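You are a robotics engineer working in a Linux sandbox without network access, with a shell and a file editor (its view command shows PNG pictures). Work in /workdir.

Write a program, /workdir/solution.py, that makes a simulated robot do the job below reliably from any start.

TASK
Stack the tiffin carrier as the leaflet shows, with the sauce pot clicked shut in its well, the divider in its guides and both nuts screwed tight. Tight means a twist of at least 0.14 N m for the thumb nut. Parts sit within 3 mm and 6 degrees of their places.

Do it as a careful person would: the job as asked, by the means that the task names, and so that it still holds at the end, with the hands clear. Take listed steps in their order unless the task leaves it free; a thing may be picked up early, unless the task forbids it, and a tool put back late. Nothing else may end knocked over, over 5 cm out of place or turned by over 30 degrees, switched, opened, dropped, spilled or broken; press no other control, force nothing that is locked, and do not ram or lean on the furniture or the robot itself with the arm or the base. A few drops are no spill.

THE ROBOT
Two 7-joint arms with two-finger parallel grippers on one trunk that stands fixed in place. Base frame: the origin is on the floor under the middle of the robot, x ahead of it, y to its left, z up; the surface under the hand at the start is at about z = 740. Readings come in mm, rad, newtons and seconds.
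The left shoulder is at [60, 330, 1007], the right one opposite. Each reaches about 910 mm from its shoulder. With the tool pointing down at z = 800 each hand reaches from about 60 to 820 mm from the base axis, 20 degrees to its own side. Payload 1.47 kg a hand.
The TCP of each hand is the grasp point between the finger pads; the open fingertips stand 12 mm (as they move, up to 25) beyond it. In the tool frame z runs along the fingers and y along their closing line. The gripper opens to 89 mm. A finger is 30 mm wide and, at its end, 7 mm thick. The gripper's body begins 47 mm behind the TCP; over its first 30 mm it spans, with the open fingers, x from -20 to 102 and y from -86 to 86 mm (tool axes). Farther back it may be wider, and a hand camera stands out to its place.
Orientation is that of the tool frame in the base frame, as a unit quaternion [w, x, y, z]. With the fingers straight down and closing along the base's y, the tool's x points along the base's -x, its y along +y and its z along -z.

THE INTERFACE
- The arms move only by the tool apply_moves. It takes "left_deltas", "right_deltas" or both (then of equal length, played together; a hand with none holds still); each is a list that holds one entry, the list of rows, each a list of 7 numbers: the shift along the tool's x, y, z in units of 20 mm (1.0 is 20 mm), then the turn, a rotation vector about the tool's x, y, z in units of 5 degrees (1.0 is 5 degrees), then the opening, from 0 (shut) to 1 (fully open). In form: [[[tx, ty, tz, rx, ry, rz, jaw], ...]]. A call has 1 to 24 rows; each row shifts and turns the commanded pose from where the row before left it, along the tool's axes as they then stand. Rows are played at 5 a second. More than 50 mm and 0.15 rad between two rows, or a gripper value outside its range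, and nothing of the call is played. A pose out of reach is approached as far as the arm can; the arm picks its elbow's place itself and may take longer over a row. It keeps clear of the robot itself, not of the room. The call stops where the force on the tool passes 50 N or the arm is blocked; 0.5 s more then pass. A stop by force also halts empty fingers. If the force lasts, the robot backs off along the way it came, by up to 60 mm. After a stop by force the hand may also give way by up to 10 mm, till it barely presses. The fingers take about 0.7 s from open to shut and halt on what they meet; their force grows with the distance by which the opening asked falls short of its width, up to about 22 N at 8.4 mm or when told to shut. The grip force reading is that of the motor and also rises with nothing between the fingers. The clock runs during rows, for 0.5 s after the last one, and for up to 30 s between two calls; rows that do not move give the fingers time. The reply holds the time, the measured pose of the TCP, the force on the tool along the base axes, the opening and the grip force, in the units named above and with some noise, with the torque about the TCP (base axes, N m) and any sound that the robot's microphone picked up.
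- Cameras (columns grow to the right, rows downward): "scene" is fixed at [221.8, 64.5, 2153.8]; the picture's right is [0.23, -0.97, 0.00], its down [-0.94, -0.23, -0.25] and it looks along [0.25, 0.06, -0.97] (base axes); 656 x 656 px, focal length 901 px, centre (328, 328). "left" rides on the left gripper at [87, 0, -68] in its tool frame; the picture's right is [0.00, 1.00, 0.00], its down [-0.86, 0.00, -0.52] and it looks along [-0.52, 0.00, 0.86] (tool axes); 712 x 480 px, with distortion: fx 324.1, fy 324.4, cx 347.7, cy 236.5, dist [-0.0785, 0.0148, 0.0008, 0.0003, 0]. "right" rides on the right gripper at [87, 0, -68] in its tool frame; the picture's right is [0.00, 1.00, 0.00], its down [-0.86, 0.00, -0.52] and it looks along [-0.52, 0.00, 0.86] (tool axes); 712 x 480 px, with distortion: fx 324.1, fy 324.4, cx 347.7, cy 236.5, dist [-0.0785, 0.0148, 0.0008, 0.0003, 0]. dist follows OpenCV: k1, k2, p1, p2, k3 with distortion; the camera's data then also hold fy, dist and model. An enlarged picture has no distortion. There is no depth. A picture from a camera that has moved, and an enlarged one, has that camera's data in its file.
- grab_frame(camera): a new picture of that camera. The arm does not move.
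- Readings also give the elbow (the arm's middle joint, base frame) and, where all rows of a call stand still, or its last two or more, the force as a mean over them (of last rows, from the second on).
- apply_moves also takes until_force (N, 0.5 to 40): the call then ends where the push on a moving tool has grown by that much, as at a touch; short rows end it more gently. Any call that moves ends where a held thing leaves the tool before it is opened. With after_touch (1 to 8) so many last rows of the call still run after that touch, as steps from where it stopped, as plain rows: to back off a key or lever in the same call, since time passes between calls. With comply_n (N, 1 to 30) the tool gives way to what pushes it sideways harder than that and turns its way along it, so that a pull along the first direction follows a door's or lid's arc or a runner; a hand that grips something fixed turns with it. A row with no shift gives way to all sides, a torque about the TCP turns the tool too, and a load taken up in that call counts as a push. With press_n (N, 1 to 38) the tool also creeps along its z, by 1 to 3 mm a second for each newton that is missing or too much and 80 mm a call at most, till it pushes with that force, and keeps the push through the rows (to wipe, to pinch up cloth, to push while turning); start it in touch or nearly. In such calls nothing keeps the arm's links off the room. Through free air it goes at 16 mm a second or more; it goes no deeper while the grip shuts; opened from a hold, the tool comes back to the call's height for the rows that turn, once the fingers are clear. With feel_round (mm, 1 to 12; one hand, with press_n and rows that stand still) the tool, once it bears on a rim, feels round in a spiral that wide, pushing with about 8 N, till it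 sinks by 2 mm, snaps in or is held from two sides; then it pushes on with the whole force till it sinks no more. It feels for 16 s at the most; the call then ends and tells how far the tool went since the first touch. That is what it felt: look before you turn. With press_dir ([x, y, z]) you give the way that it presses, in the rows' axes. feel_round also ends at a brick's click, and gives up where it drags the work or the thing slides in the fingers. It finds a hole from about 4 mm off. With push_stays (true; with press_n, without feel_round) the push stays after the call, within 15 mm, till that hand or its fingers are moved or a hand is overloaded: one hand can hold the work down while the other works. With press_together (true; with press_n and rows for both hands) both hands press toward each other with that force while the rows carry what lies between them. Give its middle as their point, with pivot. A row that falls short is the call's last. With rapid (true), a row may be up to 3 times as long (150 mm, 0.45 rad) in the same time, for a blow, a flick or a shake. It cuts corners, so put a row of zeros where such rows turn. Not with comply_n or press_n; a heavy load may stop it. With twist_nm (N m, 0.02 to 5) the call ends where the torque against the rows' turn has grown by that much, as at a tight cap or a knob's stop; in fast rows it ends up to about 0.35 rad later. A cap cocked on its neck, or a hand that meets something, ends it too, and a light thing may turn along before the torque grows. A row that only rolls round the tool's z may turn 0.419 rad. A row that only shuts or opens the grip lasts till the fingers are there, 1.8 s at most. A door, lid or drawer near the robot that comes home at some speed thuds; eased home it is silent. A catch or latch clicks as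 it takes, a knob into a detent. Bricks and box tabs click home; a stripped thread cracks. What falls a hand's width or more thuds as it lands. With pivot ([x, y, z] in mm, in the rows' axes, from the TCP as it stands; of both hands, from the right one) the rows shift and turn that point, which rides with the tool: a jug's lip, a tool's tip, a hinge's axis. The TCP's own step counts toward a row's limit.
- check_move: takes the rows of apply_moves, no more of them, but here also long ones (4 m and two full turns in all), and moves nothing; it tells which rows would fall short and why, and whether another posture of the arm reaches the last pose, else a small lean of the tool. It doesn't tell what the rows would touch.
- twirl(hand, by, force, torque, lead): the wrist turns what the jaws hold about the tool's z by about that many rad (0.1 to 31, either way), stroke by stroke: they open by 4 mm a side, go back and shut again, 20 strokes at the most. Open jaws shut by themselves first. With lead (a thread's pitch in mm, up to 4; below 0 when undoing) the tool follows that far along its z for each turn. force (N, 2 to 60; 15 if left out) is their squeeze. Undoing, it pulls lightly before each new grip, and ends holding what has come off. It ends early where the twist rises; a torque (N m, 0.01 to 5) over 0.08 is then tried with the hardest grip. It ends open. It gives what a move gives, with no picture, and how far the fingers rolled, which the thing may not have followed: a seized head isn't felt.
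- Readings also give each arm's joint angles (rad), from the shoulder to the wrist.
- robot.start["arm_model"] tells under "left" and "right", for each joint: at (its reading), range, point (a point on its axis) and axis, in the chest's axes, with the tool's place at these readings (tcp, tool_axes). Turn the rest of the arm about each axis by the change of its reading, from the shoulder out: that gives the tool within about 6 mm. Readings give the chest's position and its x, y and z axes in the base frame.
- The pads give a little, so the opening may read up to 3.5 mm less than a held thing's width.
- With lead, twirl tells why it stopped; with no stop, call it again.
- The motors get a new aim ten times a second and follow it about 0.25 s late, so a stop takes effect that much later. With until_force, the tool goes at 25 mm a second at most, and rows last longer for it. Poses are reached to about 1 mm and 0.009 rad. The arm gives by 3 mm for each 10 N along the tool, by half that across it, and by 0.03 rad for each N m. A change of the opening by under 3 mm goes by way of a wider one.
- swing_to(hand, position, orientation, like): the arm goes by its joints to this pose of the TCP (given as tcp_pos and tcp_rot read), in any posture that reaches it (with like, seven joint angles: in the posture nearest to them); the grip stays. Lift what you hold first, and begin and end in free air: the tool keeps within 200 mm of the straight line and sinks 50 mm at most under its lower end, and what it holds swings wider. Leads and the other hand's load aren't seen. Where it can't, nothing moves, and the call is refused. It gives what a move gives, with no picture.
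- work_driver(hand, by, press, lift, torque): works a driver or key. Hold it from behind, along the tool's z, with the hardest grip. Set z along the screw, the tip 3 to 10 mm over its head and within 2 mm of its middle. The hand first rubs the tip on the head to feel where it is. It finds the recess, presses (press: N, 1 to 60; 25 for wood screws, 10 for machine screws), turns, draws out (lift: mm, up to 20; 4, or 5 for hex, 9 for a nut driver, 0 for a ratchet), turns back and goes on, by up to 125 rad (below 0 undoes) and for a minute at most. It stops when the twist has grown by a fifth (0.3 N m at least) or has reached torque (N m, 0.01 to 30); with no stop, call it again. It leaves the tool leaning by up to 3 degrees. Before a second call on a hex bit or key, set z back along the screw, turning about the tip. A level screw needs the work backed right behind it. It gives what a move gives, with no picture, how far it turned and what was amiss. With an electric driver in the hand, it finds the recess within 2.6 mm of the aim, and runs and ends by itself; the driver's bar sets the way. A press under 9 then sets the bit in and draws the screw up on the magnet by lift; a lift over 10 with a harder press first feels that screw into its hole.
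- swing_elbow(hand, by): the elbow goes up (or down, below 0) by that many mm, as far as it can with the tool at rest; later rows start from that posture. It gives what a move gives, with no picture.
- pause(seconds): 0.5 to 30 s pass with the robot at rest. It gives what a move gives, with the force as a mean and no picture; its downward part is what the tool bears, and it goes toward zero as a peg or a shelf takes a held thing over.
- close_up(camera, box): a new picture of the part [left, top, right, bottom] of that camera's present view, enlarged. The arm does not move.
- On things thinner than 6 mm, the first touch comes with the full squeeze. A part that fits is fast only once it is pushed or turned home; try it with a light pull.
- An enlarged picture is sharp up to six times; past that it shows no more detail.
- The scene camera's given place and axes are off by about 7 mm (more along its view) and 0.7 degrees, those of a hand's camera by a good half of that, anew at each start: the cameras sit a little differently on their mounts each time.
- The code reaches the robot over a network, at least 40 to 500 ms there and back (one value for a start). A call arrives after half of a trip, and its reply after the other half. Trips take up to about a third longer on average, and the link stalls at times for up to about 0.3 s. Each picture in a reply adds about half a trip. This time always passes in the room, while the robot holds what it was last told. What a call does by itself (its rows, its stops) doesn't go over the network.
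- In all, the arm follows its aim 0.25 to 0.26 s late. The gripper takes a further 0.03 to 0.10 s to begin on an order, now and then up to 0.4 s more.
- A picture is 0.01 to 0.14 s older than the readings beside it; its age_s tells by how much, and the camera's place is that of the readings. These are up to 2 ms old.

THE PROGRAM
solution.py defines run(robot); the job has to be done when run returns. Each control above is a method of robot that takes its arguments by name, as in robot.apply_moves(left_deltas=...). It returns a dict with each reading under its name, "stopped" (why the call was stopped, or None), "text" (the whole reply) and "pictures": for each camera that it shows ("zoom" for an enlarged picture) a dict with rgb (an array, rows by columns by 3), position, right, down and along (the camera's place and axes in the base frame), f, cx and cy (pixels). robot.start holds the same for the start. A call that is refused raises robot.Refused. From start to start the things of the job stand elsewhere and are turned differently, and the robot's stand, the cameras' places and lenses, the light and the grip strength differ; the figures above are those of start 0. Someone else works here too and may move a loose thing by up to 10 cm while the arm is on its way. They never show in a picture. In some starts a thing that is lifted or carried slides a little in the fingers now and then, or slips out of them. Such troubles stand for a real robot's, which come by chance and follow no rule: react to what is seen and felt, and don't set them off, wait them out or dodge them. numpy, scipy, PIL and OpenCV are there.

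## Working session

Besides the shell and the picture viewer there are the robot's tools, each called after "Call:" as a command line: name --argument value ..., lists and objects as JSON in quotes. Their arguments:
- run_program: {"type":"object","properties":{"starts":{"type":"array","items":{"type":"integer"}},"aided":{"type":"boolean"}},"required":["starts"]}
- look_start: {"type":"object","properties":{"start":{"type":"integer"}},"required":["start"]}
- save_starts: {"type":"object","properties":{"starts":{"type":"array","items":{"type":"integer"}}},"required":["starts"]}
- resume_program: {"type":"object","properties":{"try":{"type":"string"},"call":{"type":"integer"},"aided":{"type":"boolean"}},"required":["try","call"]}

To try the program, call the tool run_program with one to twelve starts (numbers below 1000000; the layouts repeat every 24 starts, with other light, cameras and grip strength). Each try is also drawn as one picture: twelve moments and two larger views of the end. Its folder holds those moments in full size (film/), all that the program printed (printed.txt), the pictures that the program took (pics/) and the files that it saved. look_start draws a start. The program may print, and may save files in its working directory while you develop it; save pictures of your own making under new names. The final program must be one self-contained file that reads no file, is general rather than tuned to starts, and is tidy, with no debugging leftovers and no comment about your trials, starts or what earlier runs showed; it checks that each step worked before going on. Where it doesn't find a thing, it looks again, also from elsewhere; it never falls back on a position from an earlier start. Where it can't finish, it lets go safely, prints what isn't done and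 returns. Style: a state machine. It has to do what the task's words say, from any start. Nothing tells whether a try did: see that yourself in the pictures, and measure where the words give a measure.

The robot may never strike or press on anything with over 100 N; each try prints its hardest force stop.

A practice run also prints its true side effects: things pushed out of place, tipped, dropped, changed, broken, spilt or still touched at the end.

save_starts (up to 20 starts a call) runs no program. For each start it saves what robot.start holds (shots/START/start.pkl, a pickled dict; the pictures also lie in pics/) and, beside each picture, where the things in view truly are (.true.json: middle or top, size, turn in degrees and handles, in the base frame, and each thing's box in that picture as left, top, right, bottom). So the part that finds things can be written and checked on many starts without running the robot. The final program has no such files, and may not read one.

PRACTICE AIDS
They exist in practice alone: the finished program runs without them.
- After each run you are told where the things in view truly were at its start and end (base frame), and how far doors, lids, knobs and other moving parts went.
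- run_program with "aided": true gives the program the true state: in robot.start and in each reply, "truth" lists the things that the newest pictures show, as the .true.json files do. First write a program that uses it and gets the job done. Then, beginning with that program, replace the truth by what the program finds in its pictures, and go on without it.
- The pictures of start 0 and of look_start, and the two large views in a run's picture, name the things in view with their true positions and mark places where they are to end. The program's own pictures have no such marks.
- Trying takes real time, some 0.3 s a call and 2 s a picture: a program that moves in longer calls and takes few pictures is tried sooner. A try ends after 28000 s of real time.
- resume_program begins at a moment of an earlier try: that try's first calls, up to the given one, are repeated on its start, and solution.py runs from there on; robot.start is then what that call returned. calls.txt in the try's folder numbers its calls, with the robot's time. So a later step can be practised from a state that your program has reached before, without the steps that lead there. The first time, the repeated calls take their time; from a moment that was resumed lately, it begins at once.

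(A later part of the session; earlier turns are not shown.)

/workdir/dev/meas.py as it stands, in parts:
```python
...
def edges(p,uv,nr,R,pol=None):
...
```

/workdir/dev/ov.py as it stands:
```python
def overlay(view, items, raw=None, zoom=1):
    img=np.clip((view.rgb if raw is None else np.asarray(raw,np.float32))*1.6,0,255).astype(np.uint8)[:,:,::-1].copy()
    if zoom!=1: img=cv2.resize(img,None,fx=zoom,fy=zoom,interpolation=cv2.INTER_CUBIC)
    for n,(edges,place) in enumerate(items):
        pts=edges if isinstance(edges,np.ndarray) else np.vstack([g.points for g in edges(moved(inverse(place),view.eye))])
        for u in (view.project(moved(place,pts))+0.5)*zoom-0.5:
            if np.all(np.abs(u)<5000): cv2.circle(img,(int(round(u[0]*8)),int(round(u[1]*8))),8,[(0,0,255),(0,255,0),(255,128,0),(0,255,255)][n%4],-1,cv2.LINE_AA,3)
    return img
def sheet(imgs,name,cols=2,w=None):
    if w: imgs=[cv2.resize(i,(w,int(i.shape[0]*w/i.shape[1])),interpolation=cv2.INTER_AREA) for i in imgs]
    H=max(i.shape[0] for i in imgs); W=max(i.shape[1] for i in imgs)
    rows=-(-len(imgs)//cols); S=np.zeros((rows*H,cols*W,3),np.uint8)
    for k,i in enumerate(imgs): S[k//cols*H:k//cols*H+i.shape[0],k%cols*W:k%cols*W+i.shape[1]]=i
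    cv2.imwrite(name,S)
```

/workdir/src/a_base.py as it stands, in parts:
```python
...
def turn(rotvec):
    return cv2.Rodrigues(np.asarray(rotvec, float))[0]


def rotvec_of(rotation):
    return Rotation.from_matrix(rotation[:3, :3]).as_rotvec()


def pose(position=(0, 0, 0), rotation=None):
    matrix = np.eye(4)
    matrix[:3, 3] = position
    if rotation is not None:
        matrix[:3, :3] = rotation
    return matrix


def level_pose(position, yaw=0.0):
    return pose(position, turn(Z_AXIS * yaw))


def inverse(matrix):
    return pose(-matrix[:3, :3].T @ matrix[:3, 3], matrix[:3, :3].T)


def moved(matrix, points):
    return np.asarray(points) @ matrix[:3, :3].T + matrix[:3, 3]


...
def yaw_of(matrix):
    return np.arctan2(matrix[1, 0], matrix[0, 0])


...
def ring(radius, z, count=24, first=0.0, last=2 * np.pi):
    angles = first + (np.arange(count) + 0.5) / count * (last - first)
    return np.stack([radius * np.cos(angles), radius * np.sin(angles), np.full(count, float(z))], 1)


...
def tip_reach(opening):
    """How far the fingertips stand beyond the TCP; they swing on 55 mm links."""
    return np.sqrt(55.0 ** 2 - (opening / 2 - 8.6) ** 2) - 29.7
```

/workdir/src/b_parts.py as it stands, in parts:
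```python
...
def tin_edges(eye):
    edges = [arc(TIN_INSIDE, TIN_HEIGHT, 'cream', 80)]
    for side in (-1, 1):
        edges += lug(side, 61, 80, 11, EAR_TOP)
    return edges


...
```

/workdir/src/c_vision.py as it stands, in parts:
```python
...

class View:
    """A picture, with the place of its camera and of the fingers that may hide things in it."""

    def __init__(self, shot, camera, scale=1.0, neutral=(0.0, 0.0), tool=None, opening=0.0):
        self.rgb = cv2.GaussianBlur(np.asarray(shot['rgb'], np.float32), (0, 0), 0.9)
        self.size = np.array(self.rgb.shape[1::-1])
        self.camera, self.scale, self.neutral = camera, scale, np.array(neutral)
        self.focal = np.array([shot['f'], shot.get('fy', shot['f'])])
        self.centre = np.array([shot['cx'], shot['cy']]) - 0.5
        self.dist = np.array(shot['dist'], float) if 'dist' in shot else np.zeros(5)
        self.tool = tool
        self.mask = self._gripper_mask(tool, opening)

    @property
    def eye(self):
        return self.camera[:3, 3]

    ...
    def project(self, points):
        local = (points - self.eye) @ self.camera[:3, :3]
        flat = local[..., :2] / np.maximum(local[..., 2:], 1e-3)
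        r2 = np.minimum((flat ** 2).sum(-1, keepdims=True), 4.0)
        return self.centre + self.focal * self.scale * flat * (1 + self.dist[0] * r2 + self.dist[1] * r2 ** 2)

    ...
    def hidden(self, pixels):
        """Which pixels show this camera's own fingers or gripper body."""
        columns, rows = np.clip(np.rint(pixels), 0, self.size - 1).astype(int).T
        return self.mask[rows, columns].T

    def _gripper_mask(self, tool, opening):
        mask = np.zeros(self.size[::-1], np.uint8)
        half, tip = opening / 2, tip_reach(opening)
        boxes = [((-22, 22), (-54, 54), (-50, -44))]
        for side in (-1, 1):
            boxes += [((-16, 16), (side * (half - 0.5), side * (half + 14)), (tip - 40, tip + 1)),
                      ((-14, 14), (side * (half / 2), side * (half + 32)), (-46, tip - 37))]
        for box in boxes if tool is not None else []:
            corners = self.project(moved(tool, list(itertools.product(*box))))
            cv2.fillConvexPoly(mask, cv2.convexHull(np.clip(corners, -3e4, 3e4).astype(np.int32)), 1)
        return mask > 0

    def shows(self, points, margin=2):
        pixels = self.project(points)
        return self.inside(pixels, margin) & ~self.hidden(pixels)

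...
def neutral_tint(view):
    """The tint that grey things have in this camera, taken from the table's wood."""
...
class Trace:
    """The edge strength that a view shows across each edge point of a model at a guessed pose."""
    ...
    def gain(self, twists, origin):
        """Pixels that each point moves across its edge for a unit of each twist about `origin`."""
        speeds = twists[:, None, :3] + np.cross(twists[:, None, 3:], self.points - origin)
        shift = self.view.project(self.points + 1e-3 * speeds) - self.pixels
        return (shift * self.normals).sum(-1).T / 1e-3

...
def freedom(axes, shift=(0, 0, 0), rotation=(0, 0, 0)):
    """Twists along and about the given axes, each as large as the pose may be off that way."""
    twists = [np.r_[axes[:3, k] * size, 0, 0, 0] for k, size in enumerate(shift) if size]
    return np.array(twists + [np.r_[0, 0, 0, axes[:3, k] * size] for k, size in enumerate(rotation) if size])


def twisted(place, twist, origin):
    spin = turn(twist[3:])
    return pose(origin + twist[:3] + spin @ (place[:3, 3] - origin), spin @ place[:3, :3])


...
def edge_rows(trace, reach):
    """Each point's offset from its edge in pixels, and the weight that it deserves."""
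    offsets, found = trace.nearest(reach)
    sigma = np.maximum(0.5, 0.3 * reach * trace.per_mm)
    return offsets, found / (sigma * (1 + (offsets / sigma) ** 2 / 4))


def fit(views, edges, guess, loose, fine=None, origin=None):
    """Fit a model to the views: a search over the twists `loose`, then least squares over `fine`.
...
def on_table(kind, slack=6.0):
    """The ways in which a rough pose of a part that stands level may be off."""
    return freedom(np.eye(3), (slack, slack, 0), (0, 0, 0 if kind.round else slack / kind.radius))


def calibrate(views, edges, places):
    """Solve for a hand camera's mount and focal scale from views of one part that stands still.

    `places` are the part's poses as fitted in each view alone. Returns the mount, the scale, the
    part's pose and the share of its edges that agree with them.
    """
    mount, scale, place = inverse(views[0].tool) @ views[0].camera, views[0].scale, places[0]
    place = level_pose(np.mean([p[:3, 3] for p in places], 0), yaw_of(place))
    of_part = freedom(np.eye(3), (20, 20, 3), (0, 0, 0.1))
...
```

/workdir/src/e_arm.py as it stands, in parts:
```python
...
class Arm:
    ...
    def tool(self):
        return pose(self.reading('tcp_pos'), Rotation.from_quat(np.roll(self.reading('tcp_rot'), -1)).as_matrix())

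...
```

View /workdir/dev/o.png

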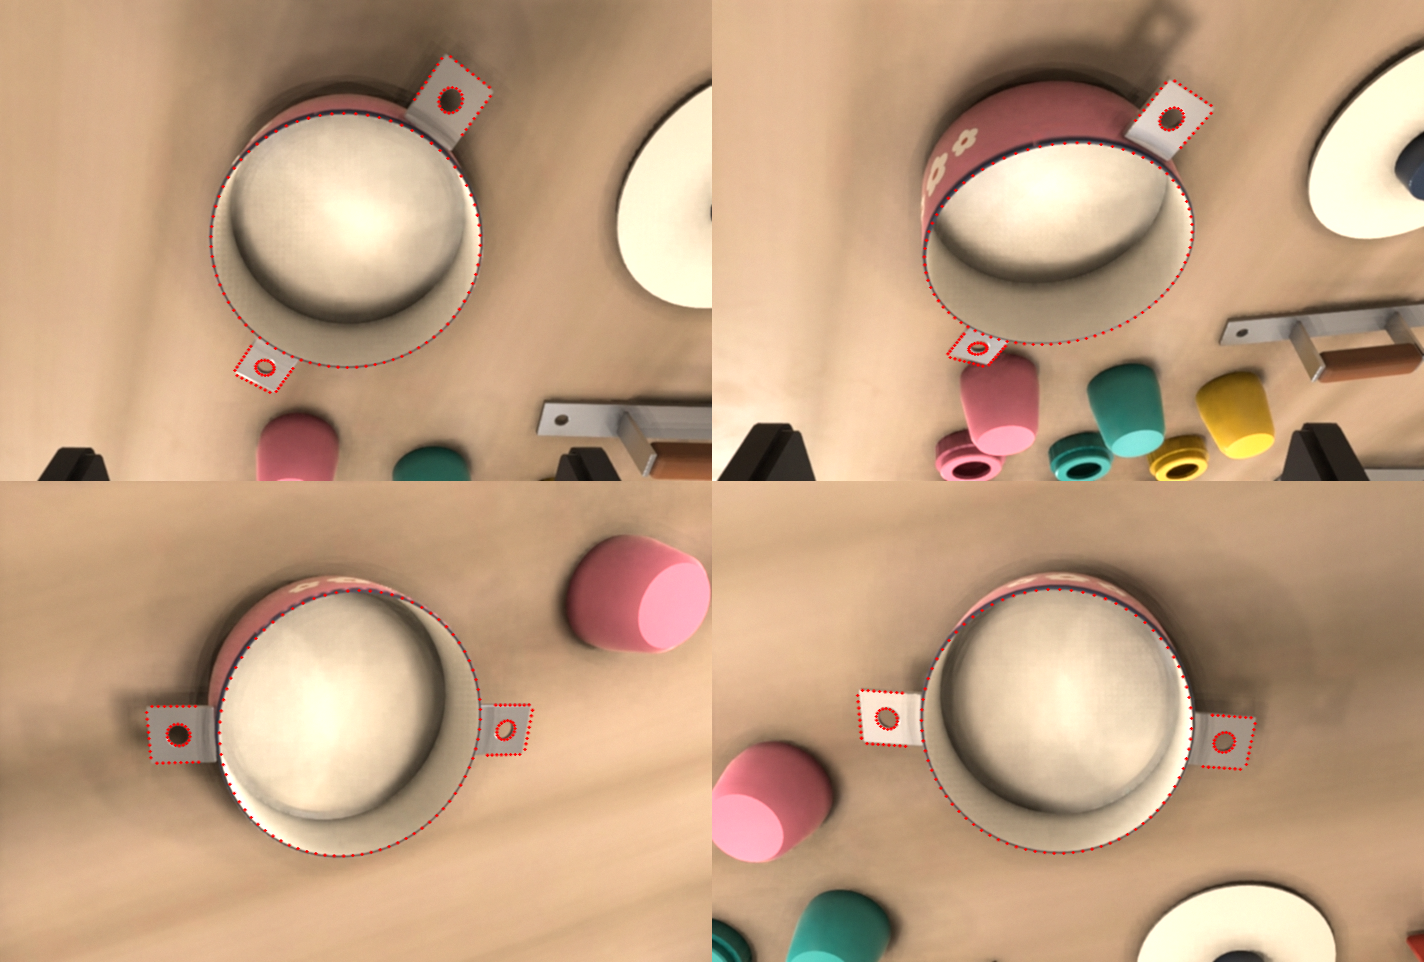

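```bash
cd /workdir; cat > dev/tcal2.py <<'E'
import pickle,time,sys
exec(''.join(open(f'/workdir/src/{n}.py').read() for n in('a_base','b_parts','c_vision'))+open('dev/ov.py').read())
np.set_printoptions(precision=2,suppress=True,linewidth=160)
def given(p): return pose(p['position'],np.array([p['right'],p['down'],p['along']]).T)
log=pickle.load(open('runs/006_start0/log.pkl','rb'))
st=pickle.load(open('shots/0/start.pkl','rb'))
def ears(eye): return tin_edges(eye)[1:]
allv=[]
for cam in('left','right'):
    p0=st['pictures'][cam]; v0=View(p0,given(p0)); neu=neutral_tint(v0)
    pics=[p for p in log if p['cam']==cam]
    q=st[cam+'_tcp_rot']; T0=pose(st[cam+'_tcp_pos'],Rotation.from_quat(q[1:]+q[:1]).as_matrix())
    m0=inverse(T0)@given(p0)
    views=[View(p,p['T'][cam]@m0,1.0,neu,p['T'][cam],p['w'][cam]) for p in pics]
    guess=level_pose([547,-111,740],-106*DEG); places=[]
    for v in views:
        P,sc=fit([v],tin_edges,guess,on_table(PINK_TIN,10)); 
        P,sc=fit([v],ears,P,on_table(PINK_TIN,2),freedom(np.eye(3),(5,5,5),(.01,.01,.03)));places.append(P)
        print(cam,P[:3,3],round(yaw_of(P)/DEG,2),round(sc,2))
    t=time.time(); mount,scale,place,ag=calibrate(views,ears,places)
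    print('cal',(inverse(m0)@mount)[:3,3],rotvec_of(inverse(m0)@mount)/DEG,scale,place[:3,3],yaw_of(place)/DEG,ag,time.time()-t)
    for v in views:
        v.camera=v.tool@mount; v.scale=scale
        P,sc=fit([v],ears,place,on_table(PINK_TIN,3),freedom(np.eye(3),(3,3,3),(0,0,.03)))
        print(cam,P[:3,3]-place[:3,3],round(yaw_of(P)/DEG,2),round(sc,2))
        allv.append((v,place))
    if cam=='left':
        im=[]
        for k in (1,5):
            v=views[k]; o=overlay(v,[(tin_edges,place)],pics[k]['rgb'],4)
            for a in (0,90,180,270):
                u=(v.project(moved(place,ring(60,43,1,a*DEG,a*DEG)))[0]*4).astype(int); u=np.maximum(u,180); im.append(o[u[1]-180:u[1]+180,u[0]-180:u[0]+180])
        sheet(im,'dev/o.png',4)
E
python3 dev/tcal2.py
```

```text
left [ 542.62 -112.64  737.26] -105.82 0.96
left [ 541.89 -114.25  737.16] -106.65 0.74
left [ 543.9  -108.38  738.83] -105.93 0.75
left [ 544.09 -107.99  736.98] -105.91 0.93
left [ 548.14 -107.89  737.32] -105.63 0.79
left [ 548.18 -107.94  737.44] -106.06 0.87
left [ 550.79 -110.99  737.11] -105.74 1.0
left [ 549.26 -114.46  737.41] -105.94 0.98
left [ 549.51 -114.86  737.93] -105.87 0.9
left [ 544.83 -115.18  736.87] -105.66 1.0
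cal [ 4.69  0.56 -2.38] [-0.18 -0.13  0.12] 1.0013095439205943 [ 546.6  -111.45  739.43] -106.02260150892633 0.9261904761904762 0.09051036834716797
left [ 0.13 -0.06  0.35] -105.96 0.96
left [ 0.53 -0.58 -0.9 ] -105.92 1.0
left [0.05 0.26 0.19] -106.1 0.93
left [ 0.   -0.02 -0.12] -106.08 0.93
left [-0.26  0.2  -0.45] -106.03 0.99
left [ 0.04 -0.05  0.1 ] -106.07 0.94
left [ 0.07  0.14 -0.03] -105.92 1.0
left [ 0.03  0.03 -0.04] -106.02 0.94
left [ 0.14  0.09 -0.12] -106.01 1.0
left [-0.23  0.01 -0.3 ] -106.0 0.98
right [ 541.76 -112.74  735.58] -105.96 1.0
right [ 542.56 -112.19  735.4 ] -105.87 0.77
right [ 542.72 -106.27  738.64] -106.49 0.69
right [ 542.58 -106.12  738.75] -106.14 0.77
right [ 549.94 -102.48  739.21] -105.99 0.65
right [ 547.83 -107.34  735.19] -106.35 0.77
right [ 551.86 -111.29  737.11] -106.31 0.77
right [ 550.96 -117.06  738.69] -105.85 0.73
right [ 550.59 -114.12  739.07] -106.25 0.71
right [ 545.39 -115.16  737.16] -106.0 0.73
cal [ 2.31  5.44 -0.22] [ 0.01  0.02 -0.02] 0.9987027990946311 [ 546.68 -111.02  739.49] -106.18091195039563 0.7166666666666667 0.10130691528320312
right [ 0.22 -0.35 -0.71] -106.11 1.0
right [ 0.89 -0.5  -0.6 ] -106.24 0.99
right [ 0.09 -0.75 -0.45] -106.18 0.96
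right [-0.01 -0.24 -0.77] -106.22 1.0
right [-0.37 -0.18 -0.87] -106.1 0.85
right [-0.38 -1.36 -0.79] -106.26 0.99
right [-0.67 -0.11 -0.78] -106.28 0.99
right [-0.21  0.12 -0.93] -106.24 0.92
right [-0.06  0.06 -1.  ] -106.13 0.9
right [-0.03 -0.23 -0.76] -106.13 0.98
```

View /workdir/dev/o.png

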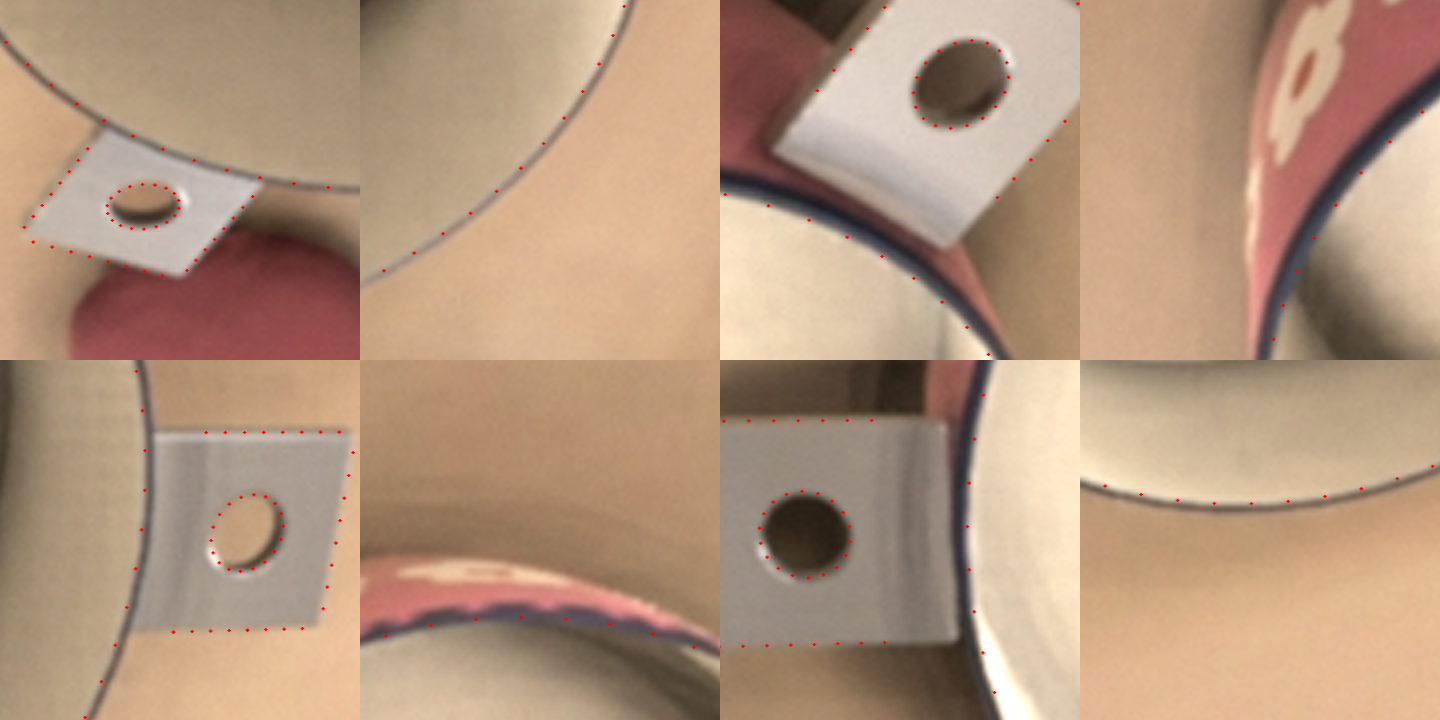

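```bash
cd /workdir; cat >> dev/ov.py <<'E'
def dims(pairs, edges, reach=0.7, names=None):
    """pairs: (view, place). For each edge group the outward and z offset that fits best."""
    n=len(edges(moved(inverse(pairs[0][1]),pairs[0][0].eye)))
    for g in range(n):
        A=[];b=[]
        for v,P in pairs:
            E=edges(moved(inverse(P),v.eye))
            if g>=len(E): continue
            e=E[g]; tr=Trace(v,lambda eye:[e],P,2*reach)
            if not len(tr.points): continue
            off,w=edge_rows(tr,reach)
            keep=v.shows(moved(P,e.points),6); out=(e.outward@P[:3,:3].T)[keep]
            g1=((v.project(tr.points+1e-2*out)-tr.pixels)*tr.normals).sum(1)/1e-2
            g2=((v.project(tr.points+1e-2*P[:3,2])-tr.pixels)*tr.normals).sum(1)/1e-2
            A.append(np.c_[g1,g2]*w[:,None]); b.append(off*w)
        if not A: continue
        A=np.vstack(A); b=np.concatenate(b); x=np.linalg.lstsq(np.vstack([A,0.5*np.eye(2)]),np.r_[b,0,0],rcond=None)[0]
        print(g,np.round(e.points.mean(0),1),'out %.2f dz %.2f'%tuple(x),'rms %.2f'%np.sqrt(np.mean((A@x-b)**2)),len(b))
E
cat > dev/tcal2.py <<'E'
import pickle,time,sys
exec(''.join(open(f'/workdir/src/{n}.py').read() for n in('a_base','b_parts','c_vision'))+open('dev/ov.py').read())
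np.set_printoptions(precision=2,suppress=True,linewidth=160)
def given(p): return pose(p['position'],np.array([p['right'],p['down'],p['along']]).T)
log=pickle.load(open('runs/006_start0/log.pkl','rb'))
st=pickle.load(open('shots/0/start.pkl','rb'))
def ears(eye): return tin_edges(eye)[1:]
model=ears if sys.argv[1]=='ears' else tin_edges
allv=[]
for cam in('left','right'):
    p0=st['pictures'][cam]; v0=View(p0,given(p0)); neu=neutral_tint(v0)
    pics=[p for p in log if p['cam']==cam]
    q=st[cam+'_tcp_rot']; T0=pose(st[cam+'_tcp_pos'],Rotation.from_quat(q[1:]+q[:1]).as_matrix())
    m0=inverse(T0)@given(p0)
    views=[View(p,p['T'][cam]@m0,1.0,neu,p['T'][cam],p['w'][cam]) for p in pics]
    place=level_pose([547,-111,740],-106*DEG)
    for slack in (10,3,1.5,1):
        places=[]
        for v in views:
            P,sc=fit([v],tin_edges if slack>5 else model,place,on_table(PINK_TIN,slack),freedom(np.eye(3),(slack,slack,slack/2),(0,0,.01*slack))); places.append(P)
        mount,scale,place,ag=calibrate(views,model,places)
        print('cal',(inverse(m0)@mount)[:3,3],rotvec_of(inverse(m0)@mount)/DEG,round(scale,4),place[:3,3],round(yaw_of(place)/DEG,2),round(ag,2))
        for v in views: v.camera=v.tool@mount; v.scale=scale
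    for v in views:
        P,sc=fit([v],model,place,on_table(PINK_TIN,3),freedom(np.eye(3),(3,3,3),(0,0,.03)))
        print(cam,P[:3,3]-place[:3,3],round(yaw_of(P)/DEG,2),round(sc,2))
    dims([(v,place) for v in views],tin_edges)
E
python3 dev/tcal2.py ears
```

```text
cal [ 4.4   1.07 -0.87] [-0.02 -0.08  0.09] 0.9996 [ 546.55 -111.7   739.05] -105.97 0.8
cal [ 4.97  0.28 -2.25] [-0.25 -0.19  0.09] 1.0004 [ 546.61 -111.42  739.37] -106.01 0.95
cal [ 5.    0.27 -2.38] [-0.25 -0.2   0.12] 1.0008 [ 546.62 -111.42  739.37] -106.04 0.95
cal [ 5.02  0.28 -2.47] [-0.25 -0.21  0.12] 1.0013 [ 546.61 -111.42  739.37] -106.05 0.95
left [ 0.1  -0.04  0.57] -105.98 0.96
left [ 0.41 -0.47 -0.63] -105.94 1.0
left [0.1  0.24 0.35] -106.14 0.92
left [-0.01 -0.06  0.05] -106.1 0.92
left [-0.18  0.13 -0.31] -106.02 0.99
left [ 0.02 -0.04  0.18] -106.1 0.95
left [0.05 0.05 0.19] -105.95 1.0
left [-0.09 -0.04  0.16] -106.07 0.94
left [ 0.05  0.08 -0.  ] -106.06 0.99
left [-0.25 -0.08 -0.18] -106.02 0.99
0 [-0. -0. 45.] out -0.02 dz -0.04 rms 0.71 800
1 [-80.   0.  40.] out -0.03 dz 0.07 rms 0.52 80
2 [-70. -11.  40.] out 0.03 dz 0.05 rms 0.60 80
3 [-70.  11.  40.] out 0.04 dz -0.16 rms 0.64 80
4 [-69.   0.  40.] out 0.07 dz 0.08 rms 0.63 180
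5 [80.  0. 40.] out -0.01 dz -0.13 rms 0.62 80
6 [ 70. -11.  40.] out -0.06 dz 0.09 rms 0.75 80
7 [70. 11. 40.] out -0.04 dz -0.01 rms 0.64 80
8 [69.  0. 40.] out -0.05 dz 0.04 rms 0.65 180
cal [2.4  5.74 1.59] [ 0.13  0.04 -0.17] 0.9979 [ 546.5  -111.58  739.08] -106.03 0.61
cal [ 2.01  5.73 -1.1 ] [ 0.01  0.14 -0.24] 0.9969 [ 546.55 -111.33  740.01] -105.94 0.95
cal [ 1.88  5.86 -1.17] [ 0.03  0.17 -0.29] 0.9963 [ 546.51 -111.34  740.11] -105.9 0.93
cal [ 1.82  5.97 -1.19] [ 0.04  0.19 -0.28] 0.9958 [ 546.53 -111.34  740.25] -105.88 0.94
right [-0.12  0.03  0.16] -105.8 0.98
right [ 0.04 -0.04 -0.02] -105.85 0.99
right [0.07 0.01 0.34] -105.88 0.96
right [-0.02  0.07  0.24] -106.05 0.9
right [ 0.19  0.3  -0.1 ] -105.78 0.85
right [-0.07 -0.26  0.06] -105.94 0.98
right [-0.13  0.18 -0.15] -105.97 0.96
right [-0.04  0.   -0.15] -105.94 0.92
right [-0.19  0.4  -0.04] -105.97 0.83
right [-0.22 -0.31  0.11] -105.81 0.98
0 [-0. -0. 45.] out -0.01 dz 0.02 rms 0.63 800
1 [-80.   0.  40.] out 0.08 dz -0.18 rms 0.66 80
2 [-70. -11.  40.] out 0.02 dz -0.03 rms 0.59 80
3 [-70.  11.  40.] out -0.01 dz -0.17 rms 0.64 80
4 [-69.   0.  40.] out 0.00 dz 0.07 rms 0.66 180
5 [80.  0. 40.] out 0.03 dz -0.10 rms 0.74 80
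6 [ 70. -11.  40.] out -0.11 dz 0.34 rms 0.71 80
7 [70. 11. 40.] out -0.12 dz 0.01 rms 0.60 80
8 [69.  0. 40.] out -0.07 dz 0.07 rms 0.68 180
```

```bash
cd /workdir; python3 - <<'E'
import re
p='src/c_vision.py'; s=open(p).read()
s=s.replace('''    def shows(self, points, margin=2):''','''    def hide(self, points):
        """Count the outline of these points as hidden."""
        corners = np.clip(self.project(points), -3e4, 3e4).astype(np.int32)
        cv2.fillConvexPoly(self.mask, cv2.convexHull(corners), 1)

    def shows(self, points, margin=2):''')
a=s.index('    def _gripper_mask'); b=s.index('    def hide(self')
s=s[:a]+s[b:]
s=s.replace('''        self.mask = self._gripper_mask(tool, opening)
''','''        self.mask = np.zeros(self.rgb.shape[:2], np.uint8)
        for box in gripper_boxes(opening) if tool is not None else ():
            self.hide(moved(tool, list(itertools.product(*box))))
''')
s=s.replace("return self.mask[rows, columns].T","return self.mask[rows, columns].T > 0")
s=s.replace('''class View:''','''def gripper_boxes(opening):
    """What a hand camera sees of its own gripper, as ranges along the tool's axes."""
    half, tip = opening / 2, tip_reach(opening)
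    boxes = [((-22, 22), (-54, 54), (-50, -44))]
    for side in (-1, 1):
        boxes += [((-16, 16), (side * (half - 0.5), side * (half + 14)), (tip - 40, tip + 1)),
                  ((-14, 14), (side * (half / 2), side * (half + 32)), (-46, tip - 37))]
    return boxes


class View:''')
a=s.index('def calibrate(')
s=s[:a]+'''def adjust_camera(views, edges, places):
    """One adjustment of a camera's mount and focal scale, and of the pose of the part it saw.

    `places` are the part's poses as fitted in each view alone. Returns the common pose and the
    share of the edges that agree with it; the views take over the new mount and scale.
    """
    mount, scale = inverse(views[0].tool) @ views[0].camera, views[0].scale
    place = level_pose([*np.mean([p[:2, 3] for p in places], 0), TABLE_Z], yaw_of(places[0]))
    of_part = freedom(np.eye(3), (20, 20, 0.3), (0, 0, 0.1))
    traces = [Trace(view, edges, alone, 1.2) for view, alone in zip(views, places)]
    sightings = []
    for trace, alone in zip(traces, places):
        offsets, weights = edge_rows(trace, 0.5)
        sightings.append((moved(inverse(alone), trace.points), trace.pixels + offsets[:, None] * trace.normals,
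                          0.15 * weights))
    total = np.zeros(11)
    for _ in range(4):
        rows, wanted, agree = [np.eye(11)], [-total], []
        for view, trace, (points, seen, weights) in zip(views, traces, sightings):
            trace.points = moved(place, points)
            trace.pixels = view.project(trace.points)
            offsets = ((seen - trace.pixels) * trace.normals).sum(1)
            of_camera = freedom(view.camera, (5, 5, 5), (0.01, 0.01, 0.01))
            of_scale = 0.002 * ((trace.pixels - view.centre) * trace.normals).sum(1)
            gains = [trace.gain(of_part, place[:3, 3]), -trace.gain(of_camera, view.eye), of_scale[:, None]]
            rows.append(np.hstack(gains) * weights[:, None])
            wanted.append(offsets * weights)
            agree += list(np.abs(offsets) < 0.5 * trace.per_mm)
        step = np.linalg.lstsq(np.vstack(rows), np.concatenate(wanted), rcond=None)[0]
        total += step
        place = twisted(place, step[:4] @ of_part, place[:3, 3])
        mount = mount @ pose(5 * step[4:7], turn(0.01 * step[7:10]))
        scale += 0.002 * step[10]
        for view in views:
            view.camera, view.scale = view.tool @ mount, scale
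    return place, np.mean(agree)


def calibrate(views, tin):
    """Correct the views' camera from how they show a tin; returns the share of edges that agree."""
    for slack in (12, 4, 2, 1):
        fine = freedom(np.eye(3), (slack, slack, slack / 2), (0, 0, 0.01 * slack))
        places = [fit([view], tin_edges, tin, on_table(PINK_TIN, slack), fine)[0] for view in views]
        tin, agreement = adjust_camera(views, tin_edges, places)
    return agreement
'''
open(p,'w').write(s)
E
cat > dev/tcal.py <<'E'
import pickle,time,sys
exec(''.join(open(f'/workdir/src/{n}.py').read() for n in('a_base','b_parts','c_vision'))+open('dev/ov.py').read())
np.set_printoptions(precision=2,suppress=True,linewidth=160)
def given(p): return pose(p['position'],np.array([p['right'],p['down'],p['along']]).T)
log=pickle.load(open('runs/006_start0/log.pkl','rb'))
st=pickle.load(open('shots/0/start.pkl','rb'))
for cam in('left','right'):
    p0=st['pictures'][cam]; v0=View(p0,given(p0)); neu=neutral_tint(v0)
    pics=[p for p in log if p['cam']==cam]
    q=st[cam+'_tcp_rot']; T0=pose(st[cam+'_tcp_pos'],Rotation.from_quat(q[1:]+q[:1]).as_matrix())
    m0=inverse(T0)@given(p0)
    views=[View(p,p['T'][cam]@m0,1.0,neu,p['T'][cam],p['w'][cam]) for p in pics]
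    guess=level_pose([544,-108,740],-104*DEG)
    t=time.time(); ag=calibrate(views,guess); mount=inverse(views[0].tool)@views[0].camera
    print('cal',(inverse(m0)@mount)[:3,3],rotvec_of(inverse(m0)@mount)/DEG,views[0].scale,ag,time.time()-t)
    for v in views:
        P,sc=fit([v],tin_edges,guess,on_table(PINK_TIN,6),freedom(np.eye(3),(3,3,3),(0,0,.03)))
        print(cam,P[:3,3],round(yaw_of(P)/DEG,2),round(sc,2))
E
python3 dev/tcal.py; sed -n 1,12p runs/006_start0/calls.txt; sed -n 1,12p runs/006_start0/out.txt | cut -c1-900
```

```text
cal [ 5.11  0.19 -2.76] [-0.32 -0.24  0.19] 1.0003650613228732 0.9567073170731707 7.323105096817017
left [ 546.8  -111.33  739.88] -106.06 0.96
left [ 546.79 -111.43  739.28] -106.02 1.0
left [ 546.47 -111.07  739.32] -106.19 0.95
left [ 546.55 -111.34  739.54] -106.17 0.95
left [ 546.54 -111.22  739.55] -106.11 0.98
left [ 546.45 -111.29  739.6 ] -106.17 0.93
left [ 546.67 -111.32  740.06] -106.01 0.96
left [ 546.47 -111.41  740.06] -106.18 0.98
left [ 546.56 -111.03  739.97] -106.2 0.95
left [ 546.35 -111.34  739.69] -106.1 0.99
cal [ 2.    5.31 -1.79] [-0.07  0.13 -0.22] 0.999946056151521 0.9317073170731708 4.378252744674683
right [ 546.45 -111.24  739.91] -105.88 0.99
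right [ 546.87 -111.31  739.75] -105.95 1.0
right [ 546.67 -111.26  739.87] -105.93 0.98
right [ 546.57 -111.12  739.9 ] -106.09 0.95
right [ 546.43 -111.28  739.35] -105.86 0.88
right [ 546.52 -111.31  739.95] -106.07 0.93
right [ 546.46 -111.23  739.86] -106.04 0.98
right [ 546.58 -111.25  739.77] -105.98 0.95
right [ 546.55 -110.95  739.82] -105.95 0.95
right [ 546.43 -111.46  739.98] -105.91 0.97
1 2.9 s apply_moves
2 4.1 s swing_to
3 5.3 s swing_elbow
4 6.5 s swing_elbow
5 12.0 s apply_moves
6 17.5 s apply_moves
7 18.8 s apply_moves
8 24.3 s apply_moves
9 28.4 s apply_moves
10 30.1 s pause
11 30.3 s close_up
12 31.6 s pause
fly right [ 330 -450 1050] L 364 roll -2.51 err [-0.4  0.1 -0.6] [-0.2   0.11 -0.1 ] q [ 0.06 -0.68 -0.34  2.36 -0.22  1.44 -2.27] E [ -88. -356. 1266.] [ -60. -277. 1274.] t 2.9
[-1.36235367 -0.74259021  0.93277576  2.17760569  0.57668096  1.48148223
  2.50351591]
a 2.9 None [429.9, 368.0, 1031.4] [0.0, 0.0, 1.0, 0.0] [-1.058, -0.539, 0.766, 2.199, 0.374, 1.365, 2.695] [34.2, 206.0, 1280.0]
swing_to 4.1 None [430.2, 367.6, 1031.6] [-0.001, 0.0, 1.0, 0.0] [-1.335, -0.717, 0.923, 2.178, 0.555, 1.468, 2.524] [60.3, 153.7, 1250.9]
t: 4.1
left_tcp_pos: [430.2, 367.6, 1031.6]
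left_tcp_rot: [-0.001, 0.0, 1.0, 0.0]
left_wrist_force: [0.5, -0.3, 0.6]
left_ft_torque: [0.01, 0.02, 0.01]
left_width: 89.0
left_grasp_force: 0.1
```

```bash
cd /workdir; grep settle runs/006_start0/out.txt | cut -c1-200 | head -12; cat runs/006_start0/pics/016_zoom.json; grep '^fly' runs/006_start0/out.txt | cut -c1-130 | head -14
```

```text
   settle [-0.2  0.  -0.2] [0. 0. 0.] cam [ 86.52  -0.4  -68.1 ] [-0.5161 -0.0013  0.8566] fk [-0.4 -0.3 -0. ]
   settle [0.4 0.  0. ] [0. 0. 0.] cam [ 86.35  -0.18 -68.39] [-0.5166 -0.0012  0.8562] fk [ 0.  -0.1  0.4]
   settle [0.  0.1 0.3] [ 0.  -0.1  0. ] cam [ 8.587e+01  5.000e-02 -6.830e+01] [-5.170e-01 -3.000e-04  8.559e-01] fk [ 0.1 -0.5  1. ]
   settle [0. 0. 0.] [ 0.   0.  -0.1] cam [ 85.98   0.22 -68.58] [-0.5164 -0.0021  0.8564] fk [ 0.5 -0.1  0.9]
   settle [0.  0.  0.2] [-0.1  0.   0. ] cam [ 86.01   0.41 -67.97] [-5.183e-01 -3.000e-04  8.552e-01] fk [-0.4 -0.1 -0.8]
   settle [ 0.1 -0.2  0.1] [0. 0. 0.] cam [ 86.5    0.21 -68.09] [-5.182e-01 -1.000e-04  8.552e-01] fk [0.5 0.3 0.2]
   settle [0.  0.1 0.3] [0. 0. 0.] cam [ 86.85   0.56 -67.86] [-0.5178  0.0013  0.8555] fk [-0.1 -0.1  0.4]
   settle [0.1 0.1 0.1] [0. 0. 0.] cam [ 87.14   0.25 -68.  ] [-0.5163  0.0017  0.8564] fk [-0.5 -0.1 -0.5]
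   settle [-0.1 -0.1 -0.3] [0. 0. 0.] cam [ 86.8   -0.09 -68.05] [-0.515   0.0023  0.8571] fk [-0.5 -0.4  0.3]
   settle [ 0.   0.1 -0.1] [0. 0. 0.] cam [ 86.95  -0.32 -67.92] [-5.167e-01  5.000e-04  8.562e-01] fk [0.8 0.5 0.5]
   settle [-0.1 -0.3  0.1] [0. 0. 0.] cam [ 86.55  -1.41 -67.62] [-0.5151  0.0012  0.8571] fk [-0.  -0.4 -0.9]
   settle [0.3 0.1 0.1] [0. 0. 0.] cam [ 86.88  -1.03 -67.9 ] [-5.144e-01  1.000e-04  8.576e-01] fk [-0.  -0.4 -0.5]
{"position": [519.2, -28.8, 995.1], "right": [0.9533, 0.3022, -0.0024], "down": [0.26, -0.8161, 0.5161], "along": [0.1539, -0.4926, -0.8566], "f": 560.5, "cx": 353.7, "cy": 340.8, "age_s": 0.046}fly right [ 330 -450 1050] L 364 roll -2.51 err [-0.4  0.1 -0.6] [-0.2   0.11 -0.1 ] q [ 0.06 -0.68 -0.34  2.36 -0.22  1.44 -2.27]
fly left [ 430  100 1050] L 462 roll 3.11 err [0.1 0.7 0.5] [ 0.08 -0.14  0.2 ] q [ 0.95 -0.16 -0.36  1.96 -0.06  1.33 -3.05] E [ 
fly left [ 547. -111.  925.] L 604 roll -2.62 err [-1.2 -0.2  2.2] [ 0.    0.   -0.43] q [ 1.12  0.8  -0.67  1.13  0.47  1.35  2.3
fly left [503.5 -58.3 919.1] L 449 roll -2.6 err [-1.3  1.  -0.8] [-0.28  0.15 -0.12] q [ 1.51  0.34 -0.84  2.01  0.46  0.59  2.29
fly left [ 547. -111.  925.] L 604 roll -1.57 err [ 0.3 -1.  -0.7] [-0.12 -0.3   0.16] q [ 1.04  0.77 -0.52  1.14  0.36  1.31  1.4
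fly left [ 531.5 -128.2  935.3] L 613 roll -1.81 err [-0.7 -0.6  0.3] [0.36 0.1  0.13] q [ 1.24  0.85 -0.63  1.06  0.11  1.37  1.5
fly left [ 586.1 -119.3  875. ] L 627 roll -0.5 err [ 0.6 -0.6  1. ] [ 0.01  0.11 -0.05] q [ 0.83  0.95 -0.27  0.91  0.22  1.31  0
fly left [557.8 -60.4 975. ] L 568 roll -0.28 err [-1.   0.3 -1.7] [ 0.19 -0.11 -0.15] q [ 0.78  0.49 -0.26  1.41  0.4   1.19  0.2
fly left [ 547. -111.  925.] L 604 roll 0.7 err [ 1.9 -0.4  1.1] [-0.26  0.23 -0.3 ] q [ 0.81  0.72 -0.12  1.13  0.09  1.29 -0.75]
fly left [ 526.9 -133.3  895. ] L 597 roll 1.52 err [-0.7  0.4 -0.6] [ 0.26 -0.01 -0.1 ] q [ 0.75  0.73  0.05  1.21 -0.04  1.21 -1
fly left [557.7 -60.8 925. ] L 546 roll 1.93 err [ 0.7 -1.2  0.9] [-0.07 -0.27  0.13] q [ 0.43  0.5   0.18  1.55  0.29  0.98 -1.87
fly left [ 547. -111.  975.] L 620 roll 2.62 err [-0.7  1.4  0.5] [-0.19  0.37  0.07] q [ 0.32  0.84  0.82  0.99 -0.57  1.52 -2.37
fly left [ 400  100 1050] L 443 roll 2.02 err [ 0.8 -1.6 -0.4] [-0.08 -0.14  0.13] q [-0.34 -0.35  0.8   2.04  0.26  1.36 -2.24] E
fly left [ 350  250 1050] L 367 roll 2.35 err [0.3 1.4 0.7] [-0.08 -0.14  0.02] q [-0.33 -0.7   0.42  2.34  0.27  1.45 -2.64] E [ 
```

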